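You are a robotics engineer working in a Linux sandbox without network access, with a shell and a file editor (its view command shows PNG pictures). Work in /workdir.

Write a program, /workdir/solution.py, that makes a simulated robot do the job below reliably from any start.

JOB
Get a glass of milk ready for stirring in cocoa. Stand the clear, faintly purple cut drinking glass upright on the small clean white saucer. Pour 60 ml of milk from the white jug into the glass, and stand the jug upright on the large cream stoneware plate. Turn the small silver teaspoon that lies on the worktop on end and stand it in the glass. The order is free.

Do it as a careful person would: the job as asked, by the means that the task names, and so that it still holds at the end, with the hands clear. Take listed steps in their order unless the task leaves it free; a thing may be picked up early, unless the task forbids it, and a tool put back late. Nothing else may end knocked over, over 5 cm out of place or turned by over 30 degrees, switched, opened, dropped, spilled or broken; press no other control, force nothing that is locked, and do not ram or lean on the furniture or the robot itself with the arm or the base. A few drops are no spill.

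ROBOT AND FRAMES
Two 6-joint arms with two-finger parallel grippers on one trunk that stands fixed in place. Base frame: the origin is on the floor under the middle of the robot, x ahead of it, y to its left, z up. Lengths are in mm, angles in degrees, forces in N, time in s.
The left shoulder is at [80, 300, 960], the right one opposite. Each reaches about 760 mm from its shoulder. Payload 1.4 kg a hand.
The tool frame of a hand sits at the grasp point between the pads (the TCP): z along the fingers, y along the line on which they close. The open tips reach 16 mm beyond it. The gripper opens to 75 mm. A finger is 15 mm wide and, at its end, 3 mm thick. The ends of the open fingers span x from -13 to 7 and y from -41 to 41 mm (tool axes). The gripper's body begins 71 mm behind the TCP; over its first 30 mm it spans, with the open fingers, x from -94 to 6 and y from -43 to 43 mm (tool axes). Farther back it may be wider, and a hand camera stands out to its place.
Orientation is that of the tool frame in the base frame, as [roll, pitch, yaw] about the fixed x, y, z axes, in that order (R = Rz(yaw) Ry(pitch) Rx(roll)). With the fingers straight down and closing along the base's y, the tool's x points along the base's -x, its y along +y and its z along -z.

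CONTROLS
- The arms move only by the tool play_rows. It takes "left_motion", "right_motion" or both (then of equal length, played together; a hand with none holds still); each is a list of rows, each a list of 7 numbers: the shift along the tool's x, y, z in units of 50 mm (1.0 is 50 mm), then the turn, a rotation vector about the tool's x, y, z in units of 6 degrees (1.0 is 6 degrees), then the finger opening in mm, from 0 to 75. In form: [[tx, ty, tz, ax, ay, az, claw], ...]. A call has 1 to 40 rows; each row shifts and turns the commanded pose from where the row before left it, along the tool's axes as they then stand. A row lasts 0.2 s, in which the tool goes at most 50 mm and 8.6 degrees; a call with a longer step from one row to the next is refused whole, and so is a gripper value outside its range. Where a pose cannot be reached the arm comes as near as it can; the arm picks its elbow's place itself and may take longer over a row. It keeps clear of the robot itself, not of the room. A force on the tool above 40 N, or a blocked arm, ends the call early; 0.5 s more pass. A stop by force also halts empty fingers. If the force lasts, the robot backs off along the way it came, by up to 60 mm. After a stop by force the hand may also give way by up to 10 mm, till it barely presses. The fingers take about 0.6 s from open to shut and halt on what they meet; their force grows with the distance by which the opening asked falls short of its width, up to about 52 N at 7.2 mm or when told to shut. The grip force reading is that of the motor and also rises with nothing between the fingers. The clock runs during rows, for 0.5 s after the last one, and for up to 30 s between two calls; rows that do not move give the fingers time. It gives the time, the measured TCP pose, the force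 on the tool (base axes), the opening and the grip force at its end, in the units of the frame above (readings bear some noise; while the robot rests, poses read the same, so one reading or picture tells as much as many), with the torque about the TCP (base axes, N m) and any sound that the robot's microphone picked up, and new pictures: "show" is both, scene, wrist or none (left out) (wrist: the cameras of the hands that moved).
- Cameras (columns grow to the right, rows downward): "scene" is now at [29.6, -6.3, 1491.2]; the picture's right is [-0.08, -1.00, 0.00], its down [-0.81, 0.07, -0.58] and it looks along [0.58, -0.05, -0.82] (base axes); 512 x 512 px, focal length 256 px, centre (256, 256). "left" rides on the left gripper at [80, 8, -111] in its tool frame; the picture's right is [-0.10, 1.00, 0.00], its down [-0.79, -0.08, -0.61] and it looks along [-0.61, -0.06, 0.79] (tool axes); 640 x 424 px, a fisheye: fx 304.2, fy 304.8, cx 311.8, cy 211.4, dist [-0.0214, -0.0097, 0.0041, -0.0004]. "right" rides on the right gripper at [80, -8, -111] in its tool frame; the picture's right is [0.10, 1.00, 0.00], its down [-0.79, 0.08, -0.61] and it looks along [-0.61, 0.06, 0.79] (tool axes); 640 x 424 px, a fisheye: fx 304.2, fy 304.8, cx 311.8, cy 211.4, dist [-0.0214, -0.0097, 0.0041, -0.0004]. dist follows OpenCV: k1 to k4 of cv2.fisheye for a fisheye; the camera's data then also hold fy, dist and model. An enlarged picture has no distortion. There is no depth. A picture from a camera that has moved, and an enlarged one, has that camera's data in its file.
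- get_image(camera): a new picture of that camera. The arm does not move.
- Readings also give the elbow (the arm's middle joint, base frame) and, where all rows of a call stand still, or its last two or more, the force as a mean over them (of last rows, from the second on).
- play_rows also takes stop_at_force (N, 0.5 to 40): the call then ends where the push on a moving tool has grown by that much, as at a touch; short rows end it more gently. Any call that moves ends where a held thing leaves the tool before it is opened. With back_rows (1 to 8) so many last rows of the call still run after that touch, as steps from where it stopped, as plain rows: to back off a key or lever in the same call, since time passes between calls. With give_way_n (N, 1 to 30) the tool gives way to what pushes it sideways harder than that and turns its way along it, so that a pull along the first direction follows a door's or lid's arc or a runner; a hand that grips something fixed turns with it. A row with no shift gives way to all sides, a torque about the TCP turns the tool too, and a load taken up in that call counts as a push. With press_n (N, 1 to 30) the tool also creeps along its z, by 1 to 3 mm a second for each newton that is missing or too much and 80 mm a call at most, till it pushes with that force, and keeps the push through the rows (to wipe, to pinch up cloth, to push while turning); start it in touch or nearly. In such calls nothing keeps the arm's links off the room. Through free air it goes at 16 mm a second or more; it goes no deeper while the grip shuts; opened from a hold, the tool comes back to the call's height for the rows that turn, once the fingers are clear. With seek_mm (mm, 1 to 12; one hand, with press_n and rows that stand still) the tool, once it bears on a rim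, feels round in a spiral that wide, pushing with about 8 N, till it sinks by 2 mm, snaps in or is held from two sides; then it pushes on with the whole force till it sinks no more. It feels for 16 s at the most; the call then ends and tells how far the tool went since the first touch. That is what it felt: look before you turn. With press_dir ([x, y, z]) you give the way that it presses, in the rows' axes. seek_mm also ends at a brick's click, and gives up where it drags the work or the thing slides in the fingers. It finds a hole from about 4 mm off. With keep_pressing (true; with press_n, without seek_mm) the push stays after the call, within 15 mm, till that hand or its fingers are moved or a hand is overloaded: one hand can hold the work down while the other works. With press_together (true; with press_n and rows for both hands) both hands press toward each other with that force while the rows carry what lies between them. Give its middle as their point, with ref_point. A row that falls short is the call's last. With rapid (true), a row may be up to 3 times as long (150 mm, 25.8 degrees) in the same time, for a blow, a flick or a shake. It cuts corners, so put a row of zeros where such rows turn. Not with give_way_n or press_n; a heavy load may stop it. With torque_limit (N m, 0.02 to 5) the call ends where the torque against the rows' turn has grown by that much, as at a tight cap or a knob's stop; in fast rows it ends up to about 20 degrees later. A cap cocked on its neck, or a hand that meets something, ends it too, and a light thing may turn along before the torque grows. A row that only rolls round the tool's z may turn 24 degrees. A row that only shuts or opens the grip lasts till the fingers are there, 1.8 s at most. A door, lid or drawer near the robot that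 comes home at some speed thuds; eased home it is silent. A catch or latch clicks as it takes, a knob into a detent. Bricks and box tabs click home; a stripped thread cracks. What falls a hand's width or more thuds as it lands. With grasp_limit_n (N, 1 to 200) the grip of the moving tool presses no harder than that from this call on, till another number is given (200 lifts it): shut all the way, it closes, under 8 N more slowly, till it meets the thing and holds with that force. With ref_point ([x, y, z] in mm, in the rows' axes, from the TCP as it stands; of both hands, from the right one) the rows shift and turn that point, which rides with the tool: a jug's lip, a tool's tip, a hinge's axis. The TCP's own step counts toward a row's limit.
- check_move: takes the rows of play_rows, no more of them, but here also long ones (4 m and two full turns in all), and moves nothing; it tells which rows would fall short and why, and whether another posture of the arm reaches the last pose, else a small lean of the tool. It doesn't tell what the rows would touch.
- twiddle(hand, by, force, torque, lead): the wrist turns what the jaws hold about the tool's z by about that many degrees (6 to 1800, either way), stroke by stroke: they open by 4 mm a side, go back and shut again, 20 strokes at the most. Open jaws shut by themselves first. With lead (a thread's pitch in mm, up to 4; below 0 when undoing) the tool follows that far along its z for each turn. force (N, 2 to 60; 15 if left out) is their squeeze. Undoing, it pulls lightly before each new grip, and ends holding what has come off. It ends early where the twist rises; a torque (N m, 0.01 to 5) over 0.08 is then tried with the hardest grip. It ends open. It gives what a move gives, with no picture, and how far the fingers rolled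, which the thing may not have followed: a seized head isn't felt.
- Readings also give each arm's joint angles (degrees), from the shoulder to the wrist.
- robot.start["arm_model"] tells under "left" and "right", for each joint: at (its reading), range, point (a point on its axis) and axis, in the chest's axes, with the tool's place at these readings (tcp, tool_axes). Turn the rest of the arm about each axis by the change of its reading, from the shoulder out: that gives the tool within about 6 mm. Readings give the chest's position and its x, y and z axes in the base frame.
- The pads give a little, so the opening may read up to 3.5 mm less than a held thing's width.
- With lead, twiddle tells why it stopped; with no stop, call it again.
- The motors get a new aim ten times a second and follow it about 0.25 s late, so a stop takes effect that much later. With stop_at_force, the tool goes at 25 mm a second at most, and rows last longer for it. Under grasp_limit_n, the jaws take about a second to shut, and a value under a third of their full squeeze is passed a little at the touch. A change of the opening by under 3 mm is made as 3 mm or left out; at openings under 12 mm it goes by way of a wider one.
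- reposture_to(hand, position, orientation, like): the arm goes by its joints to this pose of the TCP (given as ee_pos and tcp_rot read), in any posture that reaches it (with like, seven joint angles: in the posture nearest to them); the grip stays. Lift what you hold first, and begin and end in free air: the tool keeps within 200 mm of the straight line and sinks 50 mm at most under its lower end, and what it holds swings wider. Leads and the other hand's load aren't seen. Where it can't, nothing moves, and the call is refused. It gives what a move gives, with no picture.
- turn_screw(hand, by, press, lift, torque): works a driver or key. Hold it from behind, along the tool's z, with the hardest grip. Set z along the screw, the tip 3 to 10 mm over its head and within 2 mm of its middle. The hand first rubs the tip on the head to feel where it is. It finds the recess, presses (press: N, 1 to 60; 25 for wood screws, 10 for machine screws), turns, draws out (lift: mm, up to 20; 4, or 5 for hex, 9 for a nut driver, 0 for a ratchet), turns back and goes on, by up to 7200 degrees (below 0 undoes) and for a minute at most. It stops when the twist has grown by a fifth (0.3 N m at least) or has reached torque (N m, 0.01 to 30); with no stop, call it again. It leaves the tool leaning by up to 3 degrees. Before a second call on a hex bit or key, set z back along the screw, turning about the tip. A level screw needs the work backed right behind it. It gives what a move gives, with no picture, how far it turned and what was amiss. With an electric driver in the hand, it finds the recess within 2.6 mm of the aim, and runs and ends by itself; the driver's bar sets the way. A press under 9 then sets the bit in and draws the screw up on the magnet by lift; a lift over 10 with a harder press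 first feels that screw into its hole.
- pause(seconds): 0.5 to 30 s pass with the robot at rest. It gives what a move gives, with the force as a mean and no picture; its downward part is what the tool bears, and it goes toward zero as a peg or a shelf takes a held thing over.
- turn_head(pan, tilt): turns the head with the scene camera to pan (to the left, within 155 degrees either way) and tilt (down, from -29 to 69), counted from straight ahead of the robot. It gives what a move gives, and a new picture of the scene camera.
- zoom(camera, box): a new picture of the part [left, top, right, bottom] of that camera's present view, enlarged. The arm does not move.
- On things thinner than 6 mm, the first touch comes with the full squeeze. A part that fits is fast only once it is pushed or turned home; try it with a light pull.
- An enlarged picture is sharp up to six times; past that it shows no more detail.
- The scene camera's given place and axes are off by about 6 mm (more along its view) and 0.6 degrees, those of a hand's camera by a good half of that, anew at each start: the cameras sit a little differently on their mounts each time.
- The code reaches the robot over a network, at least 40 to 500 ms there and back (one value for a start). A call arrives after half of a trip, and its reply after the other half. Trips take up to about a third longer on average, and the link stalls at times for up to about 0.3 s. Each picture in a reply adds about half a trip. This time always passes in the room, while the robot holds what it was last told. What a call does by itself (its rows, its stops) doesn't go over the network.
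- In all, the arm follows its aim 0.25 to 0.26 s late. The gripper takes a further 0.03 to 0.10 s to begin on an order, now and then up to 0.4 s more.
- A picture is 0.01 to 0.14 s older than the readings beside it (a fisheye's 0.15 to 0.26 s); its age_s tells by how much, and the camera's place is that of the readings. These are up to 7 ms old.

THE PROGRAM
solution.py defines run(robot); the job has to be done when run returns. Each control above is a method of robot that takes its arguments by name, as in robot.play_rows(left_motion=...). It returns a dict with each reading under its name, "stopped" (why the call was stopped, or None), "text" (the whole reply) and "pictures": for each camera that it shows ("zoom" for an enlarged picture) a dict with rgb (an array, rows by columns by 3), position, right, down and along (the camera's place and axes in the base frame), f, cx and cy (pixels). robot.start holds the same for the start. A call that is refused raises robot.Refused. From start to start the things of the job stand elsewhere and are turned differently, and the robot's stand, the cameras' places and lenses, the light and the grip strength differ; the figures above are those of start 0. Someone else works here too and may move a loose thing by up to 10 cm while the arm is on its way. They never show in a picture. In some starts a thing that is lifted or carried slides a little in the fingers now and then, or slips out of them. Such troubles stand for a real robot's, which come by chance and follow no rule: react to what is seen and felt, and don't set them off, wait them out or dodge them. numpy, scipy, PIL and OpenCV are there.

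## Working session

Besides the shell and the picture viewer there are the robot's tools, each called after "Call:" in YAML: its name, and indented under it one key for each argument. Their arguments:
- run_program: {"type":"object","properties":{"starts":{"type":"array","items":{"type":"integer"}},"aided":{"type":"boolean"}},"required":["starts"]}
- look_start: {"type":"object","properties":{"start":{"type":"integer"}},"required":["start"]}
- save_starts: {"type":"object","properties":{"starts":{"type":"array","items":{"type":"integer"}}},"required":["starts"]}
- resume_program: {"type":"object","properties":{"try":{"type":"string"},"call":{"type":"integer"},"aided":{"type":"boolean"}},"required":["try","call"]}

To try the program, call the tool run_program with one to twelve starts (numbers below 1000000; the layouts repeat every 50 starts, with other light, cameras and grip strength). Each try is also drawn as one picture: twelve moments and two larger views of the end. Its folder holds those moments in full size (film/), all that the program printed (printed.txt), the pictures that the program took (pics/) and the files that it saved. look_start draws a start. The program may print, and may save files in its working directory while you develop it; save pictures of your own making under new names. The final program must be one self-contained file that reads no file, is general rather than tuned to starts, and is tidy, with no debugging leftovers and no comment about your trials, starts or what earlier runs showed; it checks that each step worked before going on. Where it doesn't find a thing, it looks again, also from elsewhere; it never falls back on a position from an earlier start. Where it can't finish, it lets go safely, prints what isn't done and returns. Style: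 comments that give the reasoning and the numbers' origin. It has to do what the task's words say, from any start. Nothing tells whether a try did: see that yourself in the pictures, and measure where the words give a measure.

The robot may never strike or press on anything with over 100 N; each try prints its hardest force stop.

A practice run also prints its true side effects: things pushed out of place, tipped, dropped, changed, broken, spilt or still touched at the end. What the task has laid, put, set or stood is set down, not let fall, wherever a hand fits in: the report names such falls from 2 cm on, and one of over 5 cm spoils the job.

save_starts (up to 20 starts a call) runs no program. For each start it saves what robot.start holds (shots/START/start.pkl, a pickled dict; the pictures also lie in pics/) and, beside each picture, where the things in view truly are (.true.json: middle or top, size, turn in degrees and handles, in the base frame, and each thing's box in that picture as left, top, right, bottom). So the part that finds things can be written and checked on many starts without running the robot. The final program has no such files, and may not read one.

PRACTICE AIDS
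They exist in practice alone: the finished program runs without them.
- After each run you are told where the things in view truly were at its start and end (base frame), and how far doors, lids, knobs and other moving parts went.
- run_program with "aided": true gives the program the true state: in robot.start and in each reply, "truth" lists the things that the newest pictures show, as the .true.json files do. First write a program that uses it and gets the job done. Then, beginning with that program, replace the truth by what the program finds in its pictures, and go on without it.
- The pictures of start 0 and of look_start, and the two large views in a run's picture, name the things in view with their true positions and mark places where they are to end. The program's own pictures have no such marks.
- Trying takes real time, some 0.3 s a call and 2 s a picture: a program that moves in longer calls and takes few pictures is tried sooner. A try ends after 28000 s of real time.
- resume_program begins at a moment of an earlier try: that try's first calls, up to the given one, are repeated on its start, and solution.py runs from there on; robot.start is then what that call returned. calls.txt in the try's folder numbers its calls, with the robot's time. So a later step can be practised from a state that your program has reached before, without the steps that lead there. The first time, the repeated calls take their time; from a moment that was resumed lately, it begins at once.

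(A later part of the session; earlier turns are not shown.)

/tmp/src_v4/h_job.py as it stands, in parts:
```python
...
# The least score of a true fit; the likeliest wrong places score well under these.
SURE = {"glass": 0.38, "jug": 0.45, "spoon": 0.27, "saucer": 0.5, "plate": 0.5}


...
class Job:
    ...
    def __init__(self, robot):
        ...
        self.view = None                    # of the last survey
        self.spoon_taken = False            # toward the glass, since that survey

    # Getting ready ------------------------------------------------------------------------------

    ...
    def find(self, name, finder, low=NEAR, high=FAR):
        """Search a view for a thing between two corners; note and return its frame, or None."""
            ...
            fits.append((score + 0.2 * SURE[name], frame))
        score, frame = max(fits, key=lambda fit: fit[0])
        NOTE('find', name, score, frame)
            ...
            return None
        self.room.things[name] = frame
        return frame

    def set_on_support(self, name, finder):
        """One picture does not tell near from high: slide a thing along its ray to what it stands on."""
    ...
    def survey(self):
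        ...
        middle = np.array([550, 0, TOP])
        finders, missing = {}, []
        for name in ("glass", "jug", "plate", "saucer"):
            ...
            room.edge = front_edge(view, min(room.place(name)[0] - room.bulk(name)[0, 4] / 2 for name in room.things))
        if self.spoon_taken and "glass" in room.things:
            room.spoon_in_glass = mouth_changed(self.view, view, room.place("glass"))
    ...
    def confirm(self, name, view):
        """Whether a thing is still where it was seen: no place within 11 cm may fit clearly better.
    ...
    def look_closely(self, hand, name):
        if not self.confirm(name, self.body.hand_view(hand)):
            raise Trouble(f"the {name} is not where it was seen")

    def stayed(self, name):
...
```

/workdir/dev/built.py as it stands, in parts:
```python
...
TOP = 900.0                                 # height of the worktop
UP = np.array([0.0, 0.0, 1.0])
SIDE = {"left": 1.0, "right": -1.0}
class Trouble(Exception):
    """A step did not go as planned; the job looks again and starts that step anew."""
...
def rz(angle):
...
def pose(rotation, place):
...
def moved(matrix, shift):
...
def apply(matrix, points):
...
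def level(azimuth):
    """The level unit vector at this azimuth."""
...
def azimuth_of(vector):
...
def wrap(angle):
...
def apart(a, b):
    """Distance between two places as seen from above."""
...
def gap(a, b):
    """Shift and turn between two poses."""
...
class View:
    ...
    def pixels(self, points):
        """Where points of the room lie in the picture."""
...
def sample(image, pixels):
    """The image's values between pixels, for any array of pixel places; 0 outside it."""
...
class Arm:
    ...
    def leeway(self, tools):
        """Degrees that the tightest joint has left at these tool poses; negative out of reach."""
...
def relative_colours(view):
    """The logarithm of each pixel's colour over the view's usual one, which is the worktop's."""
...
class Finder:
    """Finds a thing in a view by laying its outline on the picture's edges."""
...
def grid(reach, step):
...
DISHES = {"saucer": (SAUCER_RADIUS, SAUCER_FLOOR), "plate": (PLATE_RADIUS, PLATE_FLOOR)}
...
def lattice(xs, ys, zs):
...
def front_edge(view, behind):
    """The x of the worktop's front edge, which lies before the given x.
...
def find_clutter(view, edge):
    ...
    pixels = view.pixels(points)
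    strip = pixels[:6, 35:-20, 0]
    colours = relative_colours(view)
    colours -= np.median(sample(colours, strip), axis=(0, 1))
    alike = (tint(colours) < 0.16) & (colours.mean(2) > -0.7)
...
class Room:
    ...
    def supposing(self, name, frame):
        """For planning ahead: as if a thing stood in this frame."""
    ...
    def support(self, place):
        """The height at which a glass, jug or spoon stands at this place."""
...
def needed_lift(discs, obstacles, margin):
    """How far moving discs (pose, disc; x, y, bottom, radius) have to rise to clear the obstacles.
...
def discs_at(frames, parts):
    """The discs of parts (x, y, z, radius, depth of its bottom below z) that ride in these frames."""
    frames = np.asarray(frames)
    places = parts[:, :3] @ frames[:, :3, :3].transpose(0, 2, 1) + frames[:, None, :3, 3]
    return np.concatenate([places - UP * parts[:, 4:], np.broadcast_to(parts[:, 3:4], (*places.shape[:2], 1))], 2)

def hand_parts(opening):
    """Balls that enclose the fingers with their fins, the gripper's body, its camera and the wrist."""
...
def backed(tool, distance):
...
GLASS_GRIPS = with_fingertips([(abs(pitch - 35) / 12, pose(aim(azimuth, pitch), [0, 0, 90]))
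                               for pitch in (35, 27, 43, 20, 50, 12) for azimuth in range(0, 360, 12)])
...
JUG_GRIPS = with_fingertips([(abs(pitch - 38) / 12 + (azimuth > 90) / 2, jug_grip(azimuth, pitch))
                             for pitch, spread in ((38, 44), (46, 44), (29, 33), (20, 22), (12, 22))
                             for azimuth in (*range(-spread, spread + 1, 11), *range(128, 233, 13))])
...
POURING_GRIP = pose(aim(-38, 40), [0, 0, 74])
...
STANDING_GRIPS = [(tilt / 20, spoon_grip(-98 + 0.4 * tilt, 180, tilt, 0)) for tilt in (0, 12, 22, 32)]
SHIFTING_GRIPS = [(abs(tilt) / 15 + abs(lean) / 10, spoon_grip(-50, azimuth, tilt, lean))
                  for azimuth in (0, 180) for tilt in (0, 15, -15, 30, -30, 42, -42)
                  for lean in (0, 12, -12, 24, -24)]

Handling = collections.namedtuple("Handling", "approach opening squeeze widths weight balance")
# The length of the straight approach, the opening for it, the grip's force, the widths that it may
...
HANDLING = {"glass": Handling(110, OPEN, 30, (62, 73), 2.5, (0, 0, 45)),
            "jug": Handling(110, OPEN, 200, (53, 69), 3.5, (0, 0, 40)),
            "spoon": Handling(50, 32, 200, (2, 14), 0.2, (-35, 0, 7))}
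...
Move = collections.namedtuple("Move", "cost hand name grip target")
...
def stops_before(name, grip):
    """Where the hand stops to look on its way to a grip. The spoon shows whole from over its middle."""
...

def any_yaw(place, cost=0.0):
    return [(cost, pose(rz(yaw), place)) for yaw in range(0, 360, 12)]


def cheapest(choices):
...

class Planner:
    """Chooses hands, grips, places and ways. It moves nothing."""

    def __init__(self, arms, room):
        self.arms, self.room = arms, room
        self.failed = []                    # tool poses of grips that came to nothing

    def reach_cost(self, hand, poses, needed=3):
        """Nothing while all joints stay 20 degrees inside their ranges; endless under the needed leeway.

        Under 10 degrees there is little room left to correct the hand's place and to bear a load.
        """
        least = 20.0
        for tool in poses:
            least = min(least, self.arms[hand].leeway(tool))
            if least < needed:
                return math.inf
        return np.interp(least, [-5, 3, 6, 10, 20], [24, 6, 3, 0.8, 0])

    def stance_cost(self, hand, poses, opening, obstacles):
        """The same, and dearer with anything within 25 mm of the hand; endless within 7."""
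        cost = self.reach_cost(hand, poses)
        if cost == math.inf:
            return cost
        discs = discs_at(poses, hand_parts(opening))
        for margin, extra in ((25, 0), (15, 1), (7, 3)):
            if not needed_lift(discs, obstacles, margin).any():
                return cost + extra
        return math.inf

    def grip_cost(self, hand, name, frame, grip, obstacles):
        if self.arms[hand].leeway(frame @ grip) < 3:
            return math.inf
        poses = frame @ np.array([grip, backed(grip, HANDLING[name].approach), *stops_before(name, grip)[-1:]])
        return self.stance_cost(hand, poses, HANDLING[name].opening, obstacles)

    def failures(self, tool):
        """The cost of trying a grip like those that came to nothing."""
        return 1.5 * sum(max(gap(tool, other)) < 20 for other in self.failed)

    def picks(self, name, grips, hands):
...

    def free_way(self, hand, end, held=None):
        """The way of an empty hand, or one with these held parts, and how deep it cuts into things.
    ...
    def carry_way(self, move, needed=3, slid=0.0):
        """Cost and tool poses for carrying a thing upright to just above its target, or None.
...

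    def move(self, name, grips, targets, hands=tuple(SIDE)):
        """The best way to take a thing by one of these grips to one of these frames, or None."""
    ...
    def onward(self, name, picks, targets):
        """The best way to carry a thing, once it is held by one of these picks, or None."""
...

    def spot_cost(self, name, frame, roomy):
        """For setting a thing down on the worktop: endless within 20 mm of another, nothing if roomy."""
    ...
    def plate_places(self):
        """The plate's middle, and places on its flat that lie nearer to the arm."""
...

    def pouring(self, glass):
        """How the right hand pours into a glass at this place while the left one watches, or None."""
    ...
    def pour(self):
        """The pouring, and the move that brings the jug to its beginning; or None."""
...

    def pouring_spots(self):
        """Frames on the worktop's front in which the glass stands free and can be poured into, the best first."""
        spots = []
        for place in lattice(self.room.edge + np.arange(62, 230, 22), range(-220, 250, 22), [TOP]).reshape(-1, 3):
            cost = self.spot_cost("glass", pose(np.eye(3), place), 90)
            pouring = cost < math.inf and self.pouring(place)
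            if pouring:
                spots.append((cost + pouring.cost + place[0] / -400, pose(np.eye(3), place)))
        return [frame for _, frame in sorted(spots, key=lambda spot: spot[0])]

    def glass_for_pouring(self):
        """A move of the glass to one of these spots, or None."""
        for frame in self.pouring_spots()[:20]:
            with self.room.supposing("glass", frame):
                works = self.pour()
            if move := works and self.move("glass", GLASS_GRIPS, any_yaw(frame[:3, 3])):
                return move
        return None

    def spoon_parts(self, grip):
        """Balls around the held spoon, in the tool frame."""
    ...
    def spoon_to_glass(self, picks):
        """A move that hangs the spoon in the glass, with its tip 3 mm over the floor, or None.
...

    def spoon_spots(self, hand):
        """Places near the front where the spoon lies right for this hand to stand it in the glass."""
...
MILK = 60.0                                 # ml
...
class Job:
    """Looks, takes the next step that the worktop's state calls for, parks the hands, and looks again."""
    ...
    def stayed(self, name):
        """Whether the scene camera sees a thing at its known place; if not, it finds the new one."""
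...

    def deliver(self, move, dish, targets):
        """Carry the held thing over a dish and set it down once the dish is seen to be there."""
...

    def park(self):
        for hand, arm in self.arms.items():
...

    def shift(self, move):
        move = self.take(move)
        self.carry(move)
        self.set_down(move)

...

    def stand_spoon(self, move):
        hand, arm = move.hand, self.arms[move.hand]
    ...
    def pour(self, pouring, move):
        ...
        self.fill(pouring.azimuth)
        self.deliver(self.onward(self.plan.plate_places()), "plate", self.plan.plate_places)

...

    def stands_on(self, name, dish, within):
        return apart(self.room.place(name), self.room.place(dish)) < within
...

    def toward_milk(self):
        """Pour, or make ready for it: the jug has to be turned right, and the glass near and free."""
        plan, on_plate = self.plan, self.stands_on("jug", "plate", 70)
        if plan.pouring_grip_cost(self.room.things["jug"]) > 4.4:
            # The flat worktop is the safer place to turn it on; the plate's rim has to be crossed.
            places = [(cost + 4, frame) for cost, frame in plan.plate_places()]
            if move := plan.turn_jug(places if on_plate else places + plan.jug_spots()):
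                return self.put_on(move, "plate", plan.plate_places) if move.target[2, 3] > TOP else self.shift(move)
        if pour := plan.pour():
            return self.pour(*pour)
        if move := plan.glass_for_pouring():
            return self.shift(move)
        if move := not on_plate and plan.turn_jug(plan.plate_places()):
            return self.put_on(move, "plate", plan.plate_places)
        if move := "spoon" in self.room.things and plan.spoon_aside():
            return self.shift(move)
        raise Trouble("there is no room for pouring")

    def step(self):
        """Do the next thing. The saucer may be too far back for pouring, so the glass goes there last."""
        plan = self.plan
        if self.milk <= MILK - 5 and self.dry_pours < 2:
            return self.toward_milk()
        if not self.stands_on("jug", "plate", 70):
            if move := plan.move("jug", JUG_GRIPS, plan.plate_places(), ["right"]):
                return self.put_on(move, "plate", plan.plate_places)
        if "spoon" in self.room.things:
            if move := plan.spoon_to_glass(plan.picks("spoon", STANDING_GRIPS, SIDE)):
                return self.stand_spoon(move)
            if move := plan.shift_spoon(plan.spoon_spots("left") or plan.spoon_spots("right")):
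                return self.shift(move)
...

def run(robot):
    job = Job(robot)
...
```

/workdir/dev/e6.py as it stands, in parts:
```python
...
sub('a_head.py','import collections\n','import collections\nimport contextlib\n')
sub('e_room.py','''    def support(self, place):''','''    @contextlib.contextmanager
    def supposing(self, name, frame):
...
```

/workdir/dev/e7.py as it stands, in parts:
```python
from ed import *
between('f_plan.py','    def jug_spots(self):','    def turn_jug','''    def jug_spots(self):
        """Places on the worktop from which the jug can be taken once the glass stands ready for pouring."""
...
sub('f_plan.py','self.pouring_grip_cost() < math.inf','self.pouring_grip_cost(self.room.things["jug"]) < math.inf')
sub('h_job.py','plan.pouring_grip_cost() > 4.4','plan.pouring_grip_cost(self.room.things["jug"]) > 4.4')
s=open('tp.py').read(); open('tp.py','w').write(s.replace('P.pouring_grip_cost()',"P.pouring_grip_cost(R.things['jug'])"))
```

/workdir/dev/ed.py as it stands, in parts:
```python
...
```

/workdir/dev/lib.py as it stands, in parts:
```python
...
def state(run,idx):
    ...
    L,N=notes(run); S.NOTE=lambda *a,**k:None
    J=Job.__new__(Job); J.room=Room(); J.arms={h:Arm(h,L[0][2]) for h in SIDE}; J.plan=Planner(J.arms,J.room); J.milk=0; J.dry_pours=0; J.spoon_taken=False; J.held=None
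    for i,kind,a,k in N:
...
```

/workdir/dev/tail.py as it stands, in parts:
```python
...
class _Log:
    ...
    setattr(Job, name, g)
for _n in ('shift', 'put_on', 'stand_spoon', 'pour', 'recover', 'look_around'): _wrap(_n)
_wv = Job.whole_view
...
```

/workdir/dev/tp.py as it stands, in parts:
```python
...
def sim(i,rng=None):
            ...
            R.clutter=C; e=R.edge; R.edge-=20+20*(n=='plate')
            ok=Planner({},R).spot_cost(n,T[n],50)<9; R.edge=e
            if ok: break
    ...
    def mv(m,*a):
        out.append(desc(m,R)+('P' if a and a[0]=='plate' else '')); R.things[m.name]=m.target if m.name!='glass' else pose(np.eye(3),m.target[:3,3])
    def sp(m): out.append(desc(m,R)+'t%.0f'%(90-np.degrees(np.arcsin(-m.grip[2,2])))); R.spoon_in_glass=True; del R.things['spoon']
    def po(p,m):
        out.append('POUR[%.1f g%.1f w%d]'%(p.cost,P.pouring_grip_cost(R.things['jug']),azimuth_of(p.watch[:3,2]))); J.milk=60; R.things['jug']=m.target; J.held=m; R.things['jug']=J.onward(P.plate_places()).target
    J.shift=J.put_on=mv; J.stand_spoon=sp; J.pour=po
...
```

View /workdir/v/a.png

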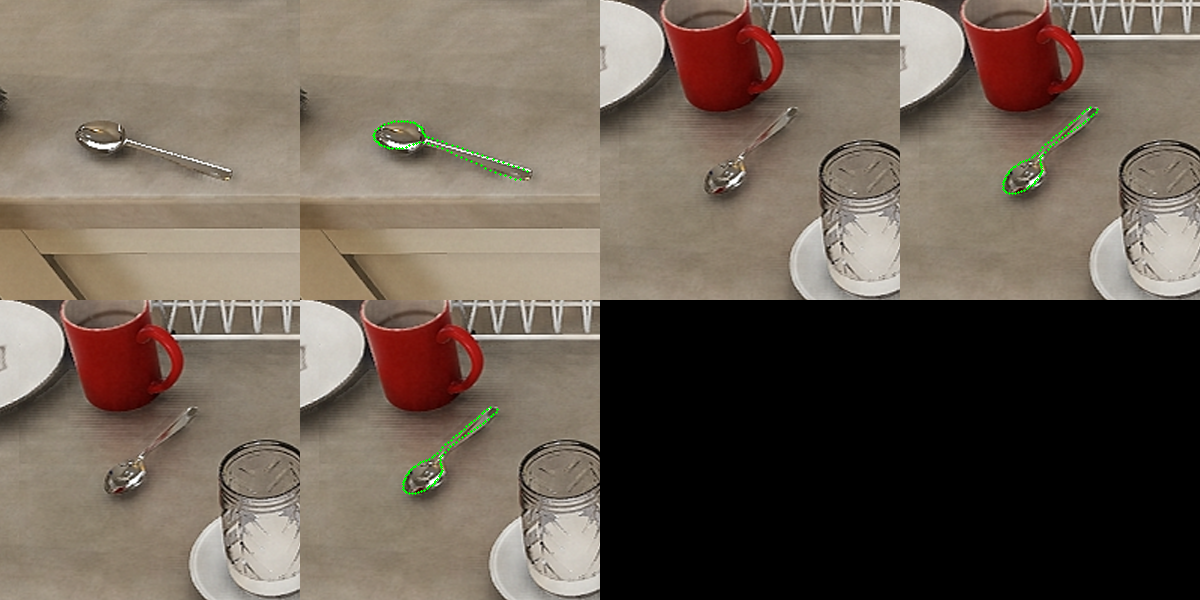

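```bash
cd /workdir/dev; python - <<'EOF'
from ed import *
f='f_plan.py'
between(f,'class Planner:','    def free_way(','''class Planner:
    """Chooses hands, grips, places and ways. It moves nothing."""

    def __init__(self, arms, room):
        self.arms, self.room = arms, room
        self.failed = []                    # tool poses of grips that came to nothing
        self.unusable = []                  # frames from which the jug or the spoon had to be moved on

    def reach_cost(self, hand, poses, needed=3):
        """For a list of poses, or many: nothing while all joints stay 20 degrees inside their ranges.

        Under 10 degrees there is little room left to correct the hand's place and to bear a load.
        """
        least = self.arms[hand].leeway(poses).min(-1)
        return np.where(least < needed, math.inf, np.interp(least, [-5, 3, 6, 10, 20], [24, 6, 3, 0.8, 0]))

    def stance_cost(self, hand, poses, opening, obstacles):
        """The same, and dearer with anything within 25 mm of the hand; endless within 7."""
        cost = self.reach_cost(hand, poses)
        reached = cost < math.inf
        if reached.any():
            discs = discs_at(np.asarray(poses)[reached], hand_parts(opening)).reshape(reached.sum(), -1, 4)
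            for margin, extra in ((25, 1), (15, 2), (7, math.inf)):
                cost[reached] += np.where(needed_lift(discs, obstacles, margin) > 0, extra, 0)
        return cost

    def grip_costs(self, hand, name, frames, grips):
        """A table: the cost of gripping a thing in each of these frames (rows) in each of these ways."""
        obstacles, handling = self.room.obstacles(name, "worktop"), HANDLING[name]
        stances = np.array([[grip, backed(grip, handling.approach), stops_before(name, grip)[-1]] for grip in grips])
        return np.array([self.stance_cost(hand, frame @ stances, handling.opening, obstacles)
                         for frame in frames]).reshape(len(frames), len(grips))

    def picks(self, name, grips):
        """The grips that can be taken now: cost, hand and grip."""
        frame, picks = self.room.things[name], []
        for hand in SIDE:
            costs = self.grip_costs(hand, name, [frame], [grip for _, grip in grips])[0]
            picks += [(cost + extra + 1.5 * count_like(frame @ grip, self.failed), hand, grip)
                      for (cost, grip), extra in zip(grips, costs) if extra < math.inf]
        return picks

''')
between(f,'    def move(self, name, grips','    def spot_cost(','''    def move(self, name, picks, targets):
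        """The best way to take a thing by one of these picks to one of these frames, or None."""
        targets, moves = [target for target in targets if target[0] < math.inf], []
        for hand in {hand for _, hand, _ in picks}:
            own = [pick for pick in picks if pick[1] == hand]
            table = self.grip_costs(hand, name, [frame for _, frame in targets], [grip for *_, grip in own])
            moves += [Move(table[row, column] + targets[row][0] + own[column][0], hand, name, own[column][2],
                           targets[row][1]) for row, column in np.argwhere(table < math.inf)]
        best = sorted(moves, key=lambda move: move.cost)[:150]
        carried = (move._replace(cost=move.cost + way[0]) for move in best if (way := self.carry_way(move)))
        return cheapest(itertools.islice(carried, 10))

    def make_usable(self, name, grips, spots, uses):
        """The first of up to three moves that leave a thing fit for use, or None.

        Spots are the frames that it can be set down in, uses the costs of using it there. A wrist
        often cannot turn it far enough in one go, so a spot is also worth the best move from it.
        """
        self.unusable.append(self.room.things[name])
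        frames = [frame for _, frame in spots]
        staying = np.array([cost + 4 * count_like(frame, self.unusable) for cost, frame in spots])
        table = np.hstack([self.grip_costs(hand, name, frames, [grip for _, grip in grips]) for hand in SIDE])
        taking, worth = table + [cost for cost, _ in grips] * len(SIDE), uses
        for _ in range(2):
            leaving = (table + (staying + worth)[:, None]).min(0, initial=math.inf)
            worth = np.minimum(uses, FURTHER_MOVE + (taking + leaving).min(1))
        targets = [(cost, frame) for cost, frame in zip(staying + worth, frames)
                   if not count_like(frame, self.unusable[-1:])]
        return self.move(name, self.picks(name, grips), targets)

''')
between(f,'    def spot_cost(','    def pouring(self','''    def spots(self, name, frames, roomy):
        """Cost and frame for setting a thing down: endless within 20 mm of another, nothing if roomy."""
        bulk, others = self.room.bulk(name), self.room.obstacles(name, "worktop")
        spots = []
        for frame in frames:
            places = apply(frame, bulk[:, :3])
            space = (cdist(places[:, :2], others[:, :2]) - others[:, 3] - bulk[:, 4:]).min()
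            free = min(space, (places[:, 0] - bulk[:, 4]).min() - self.room.edge) >= 20
            spots.append((2 * max(0.0, 1 - space / roomy) ** 2 if free else math.inf, frame))
        return spots

    def front(self, depths, ys):
        """Places on the worktop, at these depths behind its edge."""
        return lattice(self.room.edge + np.array(depths), ys, [TOP]).reshape(-1, 3)

    def resting_place(self, move):
        """A move of the held thing to the nearest free spot; the given one, back, is worth 15 cm more."""
        here = self.room.things[move.name]
        frames = [pose(rz(azimuth_of(here[:3, 0])), [*(here[:2, 3] + shift[:2]), TOP]) for shift in grid(120, 20)]
        costs = self.grip_costs(move.hand, move.name, frames, [move.grip])[:, 0] / 4
        spots = [(cost + extra, frame) for (cost, frame), extra in zip(self.spots(move.name, frames, 40), costs)]
        return cheapest(move._replace(cost=cost + apart(here[:3, 3], frame[:3, 3]) / 100, target=frame)
                        for cost, frame in spots + [(-1.5, move.target)])

    def dish_spots(self, name):
        """The middle of the thing's dish; on the plate's wide flat, also places nearer to the arm."""
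        dish = DISH_FOR[name]
        middle = self.room.place(dish) + UP * DISHES[dish][1]
        inward = level(azimuth_of(self.arms["right"].base - middle))
        return [(off / 15, frame) for off in ((0, 25, 50) if dish == "plate" else (0,))
                for frame in any_yaw(middle + off * inward)]

    def onto_dish(self, name):
        return self.move(name, self.picks(name, GRIPS[name]), self.dish_spots(name))

    # The milk -----------------------------------------------------------------------------------

    def pouring_grip_cost(self, frame):
        return (self.grip_costs("right", "jug", [frame], [POURING_GRIP])[0, 0]
                + 1.5 * count_like(frame @ POURING_GRIP, self.failed))

    def jug_uses(self, frames):
        """The cost of pouring from the jug in these frames, which differ in yaw alone."""
        place = frames[0][:3, 3]
        costs = np.array([self.pouring_grip_cost(frame) for frame in frames])
        costs[costs > EASY_GRIP - 1] = math.inf         # it will not stand quite as planned
        if place[2] == TOP:
            costs += [cost for cost, _ in self.spots("jug", frames, 70)]
        easiest = azimuth_of(place - self.arms["right"].base) + 10 - azimuth_of(POURING_GRIP[:3, 2])
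        costs += [abs(wrap(azimuth_of(frame[:3, 0]) - easiest)) / 20 for frame in frames]
        with self.room.supposing("jug", frames[costs.argmin()]):
            works = costs.min() < math.inf and self.pour()
        return costs + (apart(place, self.room.place("plate")) / 200 if works else math.inf)

    def turn_jug(self):
        """A move toward a frame in which the jug can be taken once the glass stands ready for pouring."""
        with self.room.supposing("jug", self.room.things["plate"]):
            ready = [self.room.things["glass"]] if self.pouring(self.room.place("glass")) else self.pouring_spots()
        # The flat worktop is the safer place to turn it on, as the plate's rim has to be crossed.
        spots = [(cost / 2 + 2, frame) for cost, frame in self.dish_spots("jug")]
        for place in self.front(range(70, 280, 35), range(-350, 116, 35)):
            spots += self.spots("jug", any_yaw(place), 50)
        spots = [spot for spot in spots if spot[0] < math.inf]
        with self.room.supposing("glass", (ready + [self.room.things["glass"]])[0]):
            uses = [self.jug_uses([frame for _, frame in alike])
                    for _, alike in itertools.groupby(spots, key=lambda spot: tuple(spot[1][:3, 3]))]
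        return self.make_usable("jug", JUG_GRIPS, spots, np.concatenate(uses))

''')
between(f,'    def pouring_spots(','    def spoon_parts(','''    def pouring_spots(self):
        """Frames on the worktop's front in which the glass stands free and can be poured into, the best first."""
        frames = [pose(np.eye(3), place) for place in self.front(range(62, 230, 22), range(-220, 250, 22))]
        spots = [(cost + pouring.cost - frame[0, 3] / 400, frame) for cost, frame in self.spots("glass", frames, 90)
                 if cost < math.inf and (pouring := self.pouring(frame[:3, 3]))]
        return [frame for _, frame in sorted(spots, key=lambda spot: spot[0])]

    def glass_for_pouring(self):
        """A move of the glass to one of these spots, or None."""
        picks = self.picks("glass", GLASS_GRIPS)
        for frame in self.pouring_spots()[:20]:
            with self.room.supposing("glass", frame):
                works = self.pour()
            if move := works and self.move("glass", picks, [(0, each) for each in any_yaw(frame[:3, 3])]):
                return move
        return None

    # The spoon ----------------------------------------------------------------------------------

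''')
between(f,'    def spoon_spots(','XXXX' and None,'''    def spoon_spots(self, ys):
        """Free spots for the spoon, with its middle near the worktop's front but not at the brink."""
        frames = [pose(rz(yaw), middle + 49 * level(yaw))
                  for middle in self.front(range(50, 191, 20), ys) for yaw in range(0, 360, 10)]
        return [(cost + max(0.0, self.room.edge + 70 - apply(frame, [[0, 0, 0], [-98, 0, 0]])[:, 0].min()) / 25, frame)
                for cost, frame in self.spots("spoon", frames, 100) if cost < math.inf]

    def turn_spoon(self):
        """A move toward a frame in which a hand can take the spoon so as to stand it in the glass."""
        spots = self.spoon_spots(range(-250, 451, 50))
        uses = np.full(len(spots), math.inf)
        for hand, (cost, grip) in itertools.product(SIDE, STANDING_GRIPS):
            if move := self.spoon_to_glass([(cost, hand, grip)]):
                pinches = self.grip_costs(hand, "spoon", [frame for _, frame in spots], [grip])[:, 0]
                uses = np.minimum(uses, move.cost + 1.5 * pinches)      # it will not lie quite as planned
        here = self.room.place("spoon")
        return self.make_usable("spoon", SHIFTING_GRIPS,
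                                [(cost + apart(here, frame[:3, 3]) / 300, frame) for cost, frame in spots], uses)

    def spoon_aside(self):
        """A move that takes the spoon out of the space for pouring, to the left; None if it is there."""
        if "spoon" not in self.room.things or apply(self.room.things["spoon"], [-49, 0, 0])[1] > 270:
            return None
        return self.move("spoon", self.picks("spoon", SHIFTING_GRIPS), self.spoon_spots(range(300, 501, 50)))
''')
sub(f,'''def any_yaw(place, cost=0.0):
    return [(cost, pose(rz(yaw), place)) for yaw in range(0, 360, 12)]
''','''def any_yaw(place):
    return [pose(rz(yaw), place) for yaw in range(0, 360, 12)]


def count_like(frame, others):
    """How many of the others lie within 20 mm and 20 degrees."""
    return sum(apart(frame[:3, 3], other[:3, 3]) < 20 and max(gap(frame, other)) < 20 for other in others)
''')
sub(f,'''Handling = collections''','''GRIPS = {"glass": GLASS_GRIPS, "jug": JUG_GRIPS}
DISH_FOR = {"glass": "saucer", "jug": "plate"}
EASY_GRIP = 4.4             # a dearer pouring grip is worth turning the jug for
FURTHER_MOVE = 7.0          # the cost of taking a thing up once more

Handling = collections''')
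sub('e_room.py','''    places = parts[:, :3] @ frames[:, :3, :3].transpose(0, 2, 1) + frames[:, None, :3, 3]
    return np.concatenate([places - UP * parts[:, 4:], np.broadcast_to(parts[:, 3:4], (*places.shape[:2], 1))], 2)''',
'''    places = parts[:, :3] @ frames[..., :3, :3].swapaxes(-1, -2) + frames[..., None, :3, 3]
    return np.concatenate([places - UP * parts[:, 4:], np.broadcast_to(parts[:, 3:4], (*places.shape[:-1], 1))], -1)''')
sub('e_room.py','''    strip = pixels[:6, 35:-20, 0]
    colours = relative_colours(view)
    colours -= np.median(sample(colours, strip), axis=(0, 1))''','''    strip = pixels[:6, 8:-20, 0]            # from the right end to the sink
    colours = relative_colours(view)
    colours -= np.median(sample(colours, strip[:, 27:]), axis=(0, 1))''')
j='h_job.py'
between(j,'    def deliver(','    def park(','''    def deliver(self, move):
        """Carry the held thing to its target; over a dish, set it down only once that is seen to be there."""
        dish = move.target[2, 3] > TOP and DISH_FOR[move.name]
        for _ in range(3):
            self.carry(move)
            if not dish:
                return self.set_down(move)
            seen = self.room.place(dish)
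            if self.stayed(dish):
                return self.set_down(move._replace(target=moved(move.target, (self.room.place(dish) - seen) * [1, 1, 0])))
            move = self.onto_dish()
        raise Trouble(f"the {dish} does not stay in its place")

    def onto_dish(self):
        """A move of the held thing onto its dish."""
        _, hand, name, grip, _ = self.held
        move = self.plan.move(name, [(0, hand, grip)], self.plan.dish_spots(name))
        if not move:
            raise Trouble(f"the {DISH_FOR[name]} is out of reach")
        return move

''')
between(j,'    def shift(self','    def stand_spoon','''    def shift(self, move):
        self.deliver(self.take(move))

''')
sub(j,'self.deliver(self.onward(self.plan.plate_places()), "plate", self.plan.plate_places)','self.deliver(self.onto_dish())')
between(j,'    def toward_milk(','def run(','''    def toward_milk(self):
        """Pour, or make ready for it: the jug has to be turned right, and the glass near and free."""
        plan = self.plan
        easy = plan.pouring_grip_cost(self.room.things["jug"]) < EASY_GRIP
        if move := not easy and plan.turn_jug():
            return self.shift(move)
        if pour := plan.pour():
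            return self.pour(*pour)
        if move := plan.glass_for_pouring() or easy and plan.turn_jug() or plan.spoon_aside():
            return self.shift(move)
        raise Trouble("there is no room for pouring")

    def step(self):
        """Do the next thing. The saucer may be too far back for pouring, so the glass goes there last."""
        plan = self.plan
        if self.milk <= MILK - 5 and self.dry_pours < 2:
            return self.toward_milk()
        if move := not self.stands_on_dish("jug") and plan.onto_dish("jug"):
            return self.shift(move)
        if "spoon" in self.room.things:
            if move := plan.spoon_to_glass(plan.picks("spoon", STANDING_GRIPS)):
                return self.stand_spoon(move)
            if move := plan.turn_spoon():
                return self.shift(move)
        if move := not self.stands_on_dish("glass") and plan.onto_dish("glass"):
            return self.shift(move)
        raise Trouble("no next step is within reach")


''')
between(j,'    def stands_on(','    def toward_milk','''    def stands_on_dish(self, name):
        """Whether the thing's foot is wholly on the flat of its dish."""
        dish, within = DISH_FOR[name], {"glass": 14, "jug": 70}[name]
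        return {name, dish} <= set(self.room.things) and apart(self.room.place(name), self.room.place(dish)) < within

    def undone(self):
        """What is left of the job, as far as it was seen."""
        parts = {"the glass is not on the saucer": self.stands_on_dish("glass"),
                 f"the glass holds {self.milk:.0f} ml of milk": self.milk > MILK - 5,
                 "the jug is not on the plate": self.stands_on_dish("jug"),
                 "the spoon is not in the glass": self.room.spoon_in_glass}
        return [part for part, done in parts.items() if not done]

''')
sub('../dev/tail.py',"('shift', 'put_on', ","('shift', ")
sub('../dev/tp.py',"('P' if a and a[0]=='plate' else '')","('P' if m.name=='jug' and m.target[2,3]>TOP else '')")
sub('../dev/tp.py',"J.onward(P.plate_places())","J.onto_dish()")
sub('../dev/tp.py',"Planner({},R).spot_cost(n,T[n],50)<9","Planner({},R).spots(n,[T[n]],50)[0][0]<9")
EOF
python -c "import lib"; python -m pyflakes built.py | grep -v NOTE; time bash tpall.sh 0 20 40
```

```text
0  jR[3.7] gL[8.3] POUR[1.7 g0.0 w-35] sL[6.7] sL[1.2]t0 gR[3.0] OK 12s
1  gL[3.6] POUR[2.0 g3.0 w-25] sL[1.1]t0 gR[3.0] OK 1s
2  FAIL there is no room for pouring
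3  jR[5.7] gL[2.1] POUR[0.8 g0.0 w-65] sL[8.0] sL[1.4]t12 gL[4.9] OK 13s
4  jR[4.3] gL[3.5] POUR[0.8 g0.0 w-65] sL[5.3] sL[0.8]t0 gL[3.1] OK 16s
5  jL[4.5] gL[3.6] POUR[0.9 g0.0 w-65] sL[0.7]t0 gR[3.1] OK 10s
6  jL[10.1] gL[3.4] POUR[0.8 g0.0 w-65] sL[6.2] sL[1.1]t12 gL[3.0] OK 10s
7  jR[5.0] gL[3.8] POUR[1.1 g0.0 w-65] sL[9.5] sL[2.5]t22 gL[3.0] OK 8s
8  jR[13.6] jR[8.1]P gL[3.5] POUR[1.3 g0.0 w-65] sL[8.8] sL[2.0]t22 gR[5.0] OK 10s
9  jL[12.1] jR[6.5]P gL[3.7] POUR[1.3 g0.0 w-65] sL[5.9] sL[0.8]t0 gR[3.0] OK 13s
10  jR[6.0]P gL[3.6] POUR[1.6 g0.0 w-14] sL[7.7] sL[1.4]t12 gR[3.7] OK 8s
11  jR[6.0] gL[4.3] POUR[2.0 g0.0 w-14] sL[5.6] sL[1.1]t12 gR[3.0] OK 9s
12  gL[3.6] POUR[0.9 g3.0 w-65] sL[1.1]t0 gR[3.3] OK 1s
13  gL[3.1] POUR[0.8 g2.9 w-65] sL[5.2] sL[1.2]t12 gL[3.1] OK 5s
14  jR[3.7] gL[3.0] POUR[0.8 g0.0 w-65] sL[11.7] sL[3.0]t12 gR[3.1] OK 11s
15  jL[5.2] gL[2.5] POUR[0.8 g0.0 w-65] sL[2.4]t0 gR[3.6] OK 8s
16  jR[5.9]P gL[3.7] POUR[0.8 g0.0 w-65] sL[0.9]t0 gL[3.0] OK 5s
17  jR[8.9] gL[4.0] POUR[1.4 g0.0 w-65] sL[11.8] sL[2.3]t0 gR[3.1] OK 10s
18  jR[8.4]P gL[4.0] POUR[1.0 g0.0 w-65] sL[6.6]t12 gL[3.0] OK 5s
19  jR[8.2]P gL[3.9] POUR[1.6 g0.0 w-45] sL[12.4] sL[3.5]t22 gL[3.0] OK 7s
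20  gL[3.2] POUR[0.9 g0.0 w-65] sL[6.4] sL[0.7]t0 gR[3.1] OK 10s
21  jL[4.3] gL[2.3] POUR[0.8 g0.0 w-55] sL[5.7]t0 gL[3.1] OK 7s
22  jR[7.8]P gL[3.0] POUR[0.8 g0.0 w-55] sL[0.8]t0 gL[3.1] OK 5s
23  gL[2.2] POUR[0.8 g0.0 w-55] sL[7.0] sL[1.9]t22 gL[3.1] OK 7s
24  jR[6.7]P gL[4.6] POUR[1.1 g0.0 w-14] sL[9.7] sL[1.5]t12 gR[3.1] OK 8s
25  jR[3.6] gL[2.3] POUR[0.8 g0.0 w-55] sL[8.3] sL[2.0]t22 gL[3.0] OK 10s
26  jL[6.7] gL[3.5] POUR[0.8 g1.0 w-65] sL[0.7]t0 gL[3.0] OK 7s
27  jL[5.1] gL[3.3] POUR[0.8 g0.0 w-65] sL[6.7] sL[1.4]t12 gL[3.0] OK 17s
28  jR[4.3] gL[3.6] POUR[1.7 g0.0 w-35] sL[3.9]t0 gL[3.0] OK 4s
29  jL[11.2] jR[6.0]P gL[3.9] POUR[1.3 g0.0 w-65] sL[0.9]t0 gL[3.0] OK 7s
30  jR[3.9] gL[2.7] POUR[0.8 g0.0 w-65] sL[2.1]t32 gL[3.0] OK 5s
31  jL[5.5] gL[2.4] POUR[0.8 g0.0 w-65] sL[6.5] sL[1.4]t12 gL[3.0] OK 11s
32  jR[13.5] jR[8.2]P gL[4.6] POUR[1.6 g0.0 w-45] sL[12.9] sL[2.8]t12 gL[3.4] OK 10s
33  jR[4.1] gL[2.5] POUR[0.9 g0.0 w-65] sL[0.8]t0 gL[3.0] OK 5s
34  jR[6.2]P gL[2.6] POUR[1.3 g0.0 w-65] sL[4.4]t0 gL[4.7] OK 5s
35  gL[3.5] POUR[1.2 g3.0 w-55] sL[8.0] sL[0.8]t0 gL[3.1] OK 8s
36  gL[2.7] POUR[2.2 g0.0 w-14] sL[5.4] sL[1.0]t0 gL[3.1] OK 10s
37  jR[6.0]P gL[3.2] POUR[0.9 g0.0 w-65] sL[2.4]t32 gL[3.1] OK 5s
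38  jL[4.7] gL[3.9] POUR[1.3 g0.0 w-65] sL[0.6]t0 gL[3.0] OK 8s
39  jL[11.5] jR[5.0] gL[3.1] POUR[1.3 g0.0 w-65] sL[5.7] sL[1.5]t12 gL[3.8] OK 23s
python3.13: No module named pyflakes

real	2m52.519s
user	5m34.034s
sys	0m0.257s
```

```bash
cd /workdir/dev; python - <<'EOF'
from ed import *
sub('f_plan.py','''        for hand in {hand for _, hand, _ in picks}:
            own = [pick for pick in picks if pick[1] == hand]
''','''        for hand, own in itertools.groupby(picks, key=lambda pick: pick[1]):
            own = list(own)
''')
EOF
grep -h " cal " ../runs/02[345]_start*/notes.txt | sed -E 's/.*cal //; s/array//g; s/[][()]//g' | awk -F, '{print $4,$5,$6,"|",$13,$14,$15}' | tr '\n' ';' | tr -s ' '; cat > tq.py <<'EOF'
# planning from logged first surveys (real clutter), with placing noise and other wrist offsets
from lib import *
from tp import desc
import copy
def first(run):
    f='/tmp/st_%s.pkl'%run
    if not os.path.exists(f):
        J=state(run,27); pickle.dump((J.room,J.arms),open(f,'wb'))
    return pickle.load(open(f,'rb'))
def sim(run,seed):
    R,arms=first(run); g=np.random.default_rng([seed,int(run.split('start')[1])]); o=''
    if seed:
        for a in arms.values():
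            a.offset=np.clip(g.normal(0,1,6),-2,2)*[.3,.3,.3,3.2,2.2,3];t0=pose(aim(0,90),[420,a.read_base[1],TOP]);q=joints_for(a.read_base,t0);a.base=t0[:3,3]-tool_at(np.zeros(3),q+a.misreading(q))[:3,3]
    P=Planner(arms,R); t=time.time()
    def disturb():
        T=R.things
        for _ in range(100):
            n=g.choice(list(T)); old=T[n]
            if n=='plate' or R.support(old[:3,3])>TOP and n!='saucer': continue
            T[n]=moved(old,g.uniform(40,100)*level(g.uniform(0,360)))@pose(rz(g.uniform(-20,20)*(n in('jug','spoon'))),0)
            e=R.edge; R.edge-=20; ok=P.spots(n,[T[n]],50)[0][0]<9; R.edge=e
            if ok and T[n][0,3]<e+260: return '%s>%d,%d'%(n,*T[n][:2,3])
            T[n]=old
    J=Job.__new__(Job); J.plan=P; J.room=R; J.milk=0; J.dry_pours=0; out=['%.0f/%.0f'%(arms['left'].offset[3],arms['right'].offset[3])]
    if seed>=100: out.append(disturb())
    def mv(m):
        out.append(desc(m,R)+('P' if m.name=='jug' and m.target[2,3]>TOP else '')); F=moved(m.target,g.normal(0,2.5,3)*[1,1,0])@pose(rz(g.normal(0,3)),0)
        R.things[m.name]=F if m.name!='glass' else pose(np.eye(3),F[:3,3])
    def sp(m): out.append(desc(m,R)+'t%.0f'%(90-np.degrees(np.arcsin(-m.grip[2,2])))); R.spoon_in_glass=True; del R.things['spoon']
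    def po(p,m):
        out.append('POUR[%.1f g%.1f]'%(p.cost,P.pouring_grip_cost(R.things['jug']))); J.milk=60; R.things['jug']=m.target; J.held=m; R.things['jug']=J.onto_dish().target
    J.shift=mv; J.stand_spoon=sp; J.pour=po
    for step in range(12):
        if not J.undone(): return ' '.join(out)+' OK %.0fs'%(time.time()-t)
        try: J.step()
        except Trouble as e: return ' '.join(out)+' FAIL '+str(e)
    return ' '.join(out)+' LOOP'
def runs():
    seen={}
    for d in sorted(glob.glob('../runs/02[3-9]_start*')+glob.glob('../runs/03*_start*')):
        if os.path.exists(d+'/log.pkl'): seen[int(d.split('start')[1])%50]=d.split('/')[-1]
    return [seen[k] for k in sorted(seen)]
if __name__=='__main__':
    jobs=[(r,int(s)) for s in sys.argv[2:] for r in runs()]
    for r,s in jobs[int(sys.argv[1])::2]: print(r[9:],s,sim(r,s),flush=True)
EOF
cat > tqall.sh <<'EOF'
python -c "import lib"; (OMP_NUM_THREADS=1 python tq.py 0 "$@" > /tmp/tpa & OMP_NUM_THREADS=1 python tq.py 1 "$@" > /tmp/tpb; wait; cat /tmp/tpa /tmp/tpb) | sort -n | sed -E 's/ @[-0-9,]+//g; s/ [-0-9]+\/[0-9]+>[-0-9]+\/[0-9]+//g' | cut -c1-170
EOF
echo; time bash tqall.sh 0
```

```text
 0.5 2.2 1.3 | -2.5 -0.4 79.7; 4.5 -1.5 -1.7 | 1.5 -1.1 78. ; 1.3 0.5 -1.2 | -1.3 -2. 55. ; 0.1 -2.2 -0.8 | 1. -0.5 70.6; 1.2 -0.6 -1.3 | -0.8 -2.6 42.1; -0.9 -0.9 -3.5 | -1.1 -0.4 73.2; -0.2 2.3 0.2 | -0.4 0.4 60.8; 4. -0.5 -2. | 2.9 4.4 49.6; 0.4 2.3 1.4 | -2.4 -0.4 80.3; 1.5 -1.4 0.9 | 2. 2.6 59.7; 1.3 0.6 -1.2 | -1.3 -2. 54.9; 0.1 -2.2 -0.8 | 1. -0.5 70.8; 1.1 -0.6 -1.3 | -0.9 -2.7 42.2; -0.9 -0.8 -3.6 | -1.1 -0.3 73. ; -3.6 -0.2 -1.7 | 2.8 2. 67.2; 4.1 -0.5 -2. | 2.9 4.4 48.9; -3.7 -1.6 -3.1 | -1.7 -0.9 63.8; -0.2 -0.7 2. | 1.2 3.2 57.3; 1.3 0.5 -1.2 | -1.3 -1.9 54.8; -5.9 0.8 -3.3 | -1.4 1.8 44.1; -0. -2.2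 -0.9 | 1. -0.5 70.9; 1.2 -0.6 -1.3 | -0.8 -2.7 41.8; -0.9 -0.8 -3.6 | -1.1 -0.4 73.4; -3.5 -0.3 -1.7 | 2.8 2. 67.1; -3.2 1.8 0.2 | -1.7 -1.7 57.9; 4. -0.5 -1.9 | 2.8 4.3 48.8; 0.5 -1.8 3.1 | 1.5 1.2 63.1; 3.5 3.1 1.3 | 0.4 2.5 81.6;
0 0 0/4 jR[6.0]P gL[4.2] POUR[1.0 g0.0] sL[5.9] sL[1.0]t12 gL[3.1] OK 12s
2 0 -6/-4 jR[16.8]P gL[4.0] POUR[1.6 g0.0] sL[13.9] sL[5.7]t22 gL[3.0] OK 5s
3 0 -1/3 jR[6.0] gL[2.1] POUR[0.8 g0.0] sL[7.0] sL[0.9]t0 gL[3.7] OK 12s
5 0 -0/-0 jL[4.6] gL[3.6] POUR[1.1 g1.0] sL[0.8]t0 gL[3.0] OK 11s
6 0 1/0 jL[11.1] jR[6.0]P gL[3.4] POUR[0.8 g0.0] sL[5.9] sL[1.1]t0 gL[3.0] OK 20s
7 0 3/5 jR[6.0]P gL[3.8] POUR[1.3 g0.0] sL[3.2]t12 gL[3.0] OK 5s
10 0 2/-1 jR[6.1]P gL[3.6] POUR[1.7 g0.0] sL[7.5] sL[2.0]t12 gL[3.7] OK 9s
14 0 -4/1 jR[3.7] gL[2.4] POUR[0.7 g0.0] sL[7.9] sL[1.3]t0 gL[3.0] OK 17s
17 0 5/4 jR[7.1] gL[4.1] POUR[1.5 g1.0] sL[5.5] sL[0.6]t0 gL[3.0] OK 13s
18 0 -0/-1 jR[8.5]P gL[4.0] POUR[1.0 g0.0] sL[1.5]t12 gL[3.0] OK 6s
19 0 1/-2 jR[7.8]P gL[3.9] POUR[1.6 g0.0] sL[10.2] sL[7.6] sL[2.1]t22 gL[3.1] OK 11s
24 0 -0/2 jR[6.0]P gL[5.3] POUR[1.0 g0.0] sL[9.8] sR[2.0]t32 gR[3.1] OK 12s
29 0 1/-5 jL[11.0] jR[6.0]P gL[3.8] POUR[1.3 g0.0] sL[0.7]t0 gL[3.0] OK 10s
32 0 -3/1 jR[13.3] jR[8.2]P gL[4.2] POUR[1.4 g0.0] sL[19.2] sL[8.5] sL[4.0]t22 gL[3.0] OK 14s
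39 0 -3/-1 jL[11.4] jR[6.1]P gL[3.1] POUR[1.3 g0.0] sL[6.0] sL[1.9]t22 gL[3.8] OK 25s
58 0 4/-3 jR[13.9] jR[8.5]P gL[3.5] POUR[1.3 g0.0] sL[6.9] sL[2.0]t22 gL[4.9] OK 11s
real	2m51.255s
user	5m19.465s
sys	0m3.859s
```

```bash
cd /workdir; for s in 3 6; do grep -B3 -A9 "TROUBLE" runs/025_start$s/notes.txt | grep -vE "find (plate|jug)" | cut -c1-130; echo; done; grep -h confirm runs/025_start*/notes.txt | awk '{print $4, $5}' | sort | awk '{a[$1]=a[$1]" "$2} END{for(k in a) print k, substr(a[k],1,90)}'
```

```text
51 t110 == shift glass left 2.1 [480.  88. 900.]
53 t123 confirm glass 0.59 [586. 216. 899.] err [-0.8  0.6 -0.9]  moved [1.5 0.6] rival 0.59
55 t125 confirm glass 0.23 [582. 229. 891.] err [-40.8  78.3  -8.8]  moved [-2.4 13.7] rival 0.40
55 t125 TROUBLE the glass is not where it was seen
55 t125 == recover
62 t133 find glass 0.68 [618. 151. 900.] err [-5.4 -0.4  0. ]  
62 t133 find saucer 1.04 [664.  10. 900.] err [-7.1  1.2  0. ]  
62 t133 find spoon 0.57 [400. 338. 900.] err [3.  3.1 0. ] -3 
62 t133 == shift glass left 2.0 [480.  88. 900.]
64 t148 confirm glass 0.38 [617. 151. 898.] err [-6.3  0.3 -2.3]  moved [-0.9  0.7] rival 0.38
66 t150 confirm glass 0.44 [622. 153. 898.] err [-1.1  2.  -1.9]  moved [5.3 1.6] rival 0.44

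177 t293 find spoon 0.56 [504. 234. 900.] err [-2.  -0.4  0. ] 0 
177 t293 == shift spoon left 5.8 [491. 392. 900.]
179 t310 confirm spoon 0.00 [509. 236. 905.] err [ -8.2 -55.5   9.4] -3 TILT 18 moved [4.6 2.3] rival 0.60
179 t310 TROUBLE the spoon is not where it was seen
179 t310 == recover
184 t314 find glass 0.65 [441. 108. 900.] err [-3.9 -1.7  0. ]  
184 t314 find saucer 1.04 [627. 104. 900.] err [-2.6 -1.   0. ]  
184 t314 find spoon 0.45 [516. 288. 900.] err [-1.1 -3.9  4. ] -2 TILT 18 
184 t314 == shift spoon left 5.7 [495. 392. 900.]
186 t329 confirm spoon 0.46 [516. 291. 900.] err [-0.7 -0.4  4.3] 0 TILT 18 moved [0.3 3.5] rival 0.46
188 t332 at grip spoon left [-0.9 -0.8 -3.5] 0.2 w 32.0

saucer  0.54 0.55 0.55 0.59 0.61 0.62 0.72 0.95 0.96
plate  0.69 0.78 0.78 0.78 0.79 0.80 0.80 0.80 0.80 0.80 0.80 0.80 0.84 0.87 0.87 0.87 0.87 0.87
glass  0.23 0.28 0.34 0.38 0.42 0.42 0.42 0.44 0.44 0.45 0.45 0.45 0.46 0.46 0.46 0.47 0.48 0.48
spoon  0.00 0.12 0.32 0.32 0.34 0.35 0.36 0.37 0.37 0.37 0.37 0.37 0.38 0.38 0.38 0.39 0.39 0.40
jug  0.30 0.33 0.34 0.38 0.43 0.45 0.49 0.50 0.51 0.51 0.51 0.51 0.52 0.52 0.52 0.52 0.52 0.53
```

```bash
cd /workdir/dev; python - <<'EOF'
from ed import *
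j='h_job.py'
sub(j,'''SURE = {"glass": 0.38, "jug": 0.45, "spoon": 0.27, "saucer": 0.5, "plate": 0.5}
''','''SURE = {"glass": 0.38, "jug": 0.45, "spoon": 0.22, "saucer": 0.5, "plate": 0.5}
SURELY_OUTSIDE = 0.33                       # the same for a spoon that was seen in the glass
''')
sub(j,'''        self.spoon_taken = False            # toward the glass, since that survey
''','''        self.spoon_taken = False            # toward the glass, since that survey
        self.refuted = []                   # frames in which a close look did not find the thing
''')
between(j,'        score, frame = max(fits, key=lambda fit: fit[0])','        self.room.things[name] = frame','''        score, frame = max(((score - 0.06 * count_like(frame, self.refuted), frame) for score, frame in fits),
                           key=lambda fit: fit[0] * (fit[1][0, 3] > self.room.edge))
        NOTE('find', name, score, frame)
        if score < (SURELY_OUTSIDE if name == "spoon" and self.room.spoon_in_glass else SURE[name]):
            return None
''')
between(j,'        finders, missing = {}, []','        if self.spoon_taken and','''        finders, missing, before = {}, [], dict(room.things)
        for name in ("glass", "jug", "plate", "saucer"):
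            finders[name] = Finder(view, name, middle)
            if self.find(name, finders[name]) is None:
                missing.append(name)
                room.things.pop(name, None)
            else:
                room.hide(view, name)
        for name, dish in DISH_FOR.items():
            if name in missing:
                continue
            # A thing on a dish's rim may tip it up. The dish is looked for again once that is lifted.
            if dish in missing and dish in before and apart(room.place(name), before[dish][:3, 3]) < DISHES[dish][0] + 30:
                room.things[dish] = before[dish]
                missing.remove(dish)
            self.set_on_support(name, finders[name])
        if "plate" in room.things:
            room.edge = front_edge(view, min(room.place(name)[0] - room.bulk(name)[0, 4] / 2
                                             for name in room.things if name != "spoon"))
''')
sub(j,'''        if not self.confirm(name, self.body.hand_view(hand)):
''','''        if not self.confirm(name, self.body.hand_view(hand)):
            self.refuted.append(self.room.things[name])
''')
sub('../dev/lib.py',"J.spoon_taken=False;","J.spoon_taken=False; J.refuted=[];")
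EOF
sed -n '/def find/,/def set_on/p' ../src/h_job.py
```

```text
    def find(self, name, finder, low=NEAR, high=FAR):
        """Search a view for a thing between two corners; note and return its frame, or None."""
        fits = finder.search(low, high, TOP, 24 if name == "spoon" else 6)
        if name in self.room.things:        # where it is expected, a poorer fit will do
            score, frame = finder.refine(self.room.things[name], range(0, 360, 6))
            fits.append((score + 0.2 * SURE[name], frame))
        score, frame = max(((score - 0.06 * count_like(frame, self.refuted), frame) for score, frame in fits),
                           key=lambda fit: fit[0] * (fit[1][0, 3] > self.room.edge))
        NOTE('find', name, score, frame)
        if score < (SURELY_OUTSIDE if name == "spoon" and self.room.spoon_in_glass else SURE[name]):
            return None
        self.room.things[name] = frame
        return frame

    def set_on_support(self, name, finder):
```

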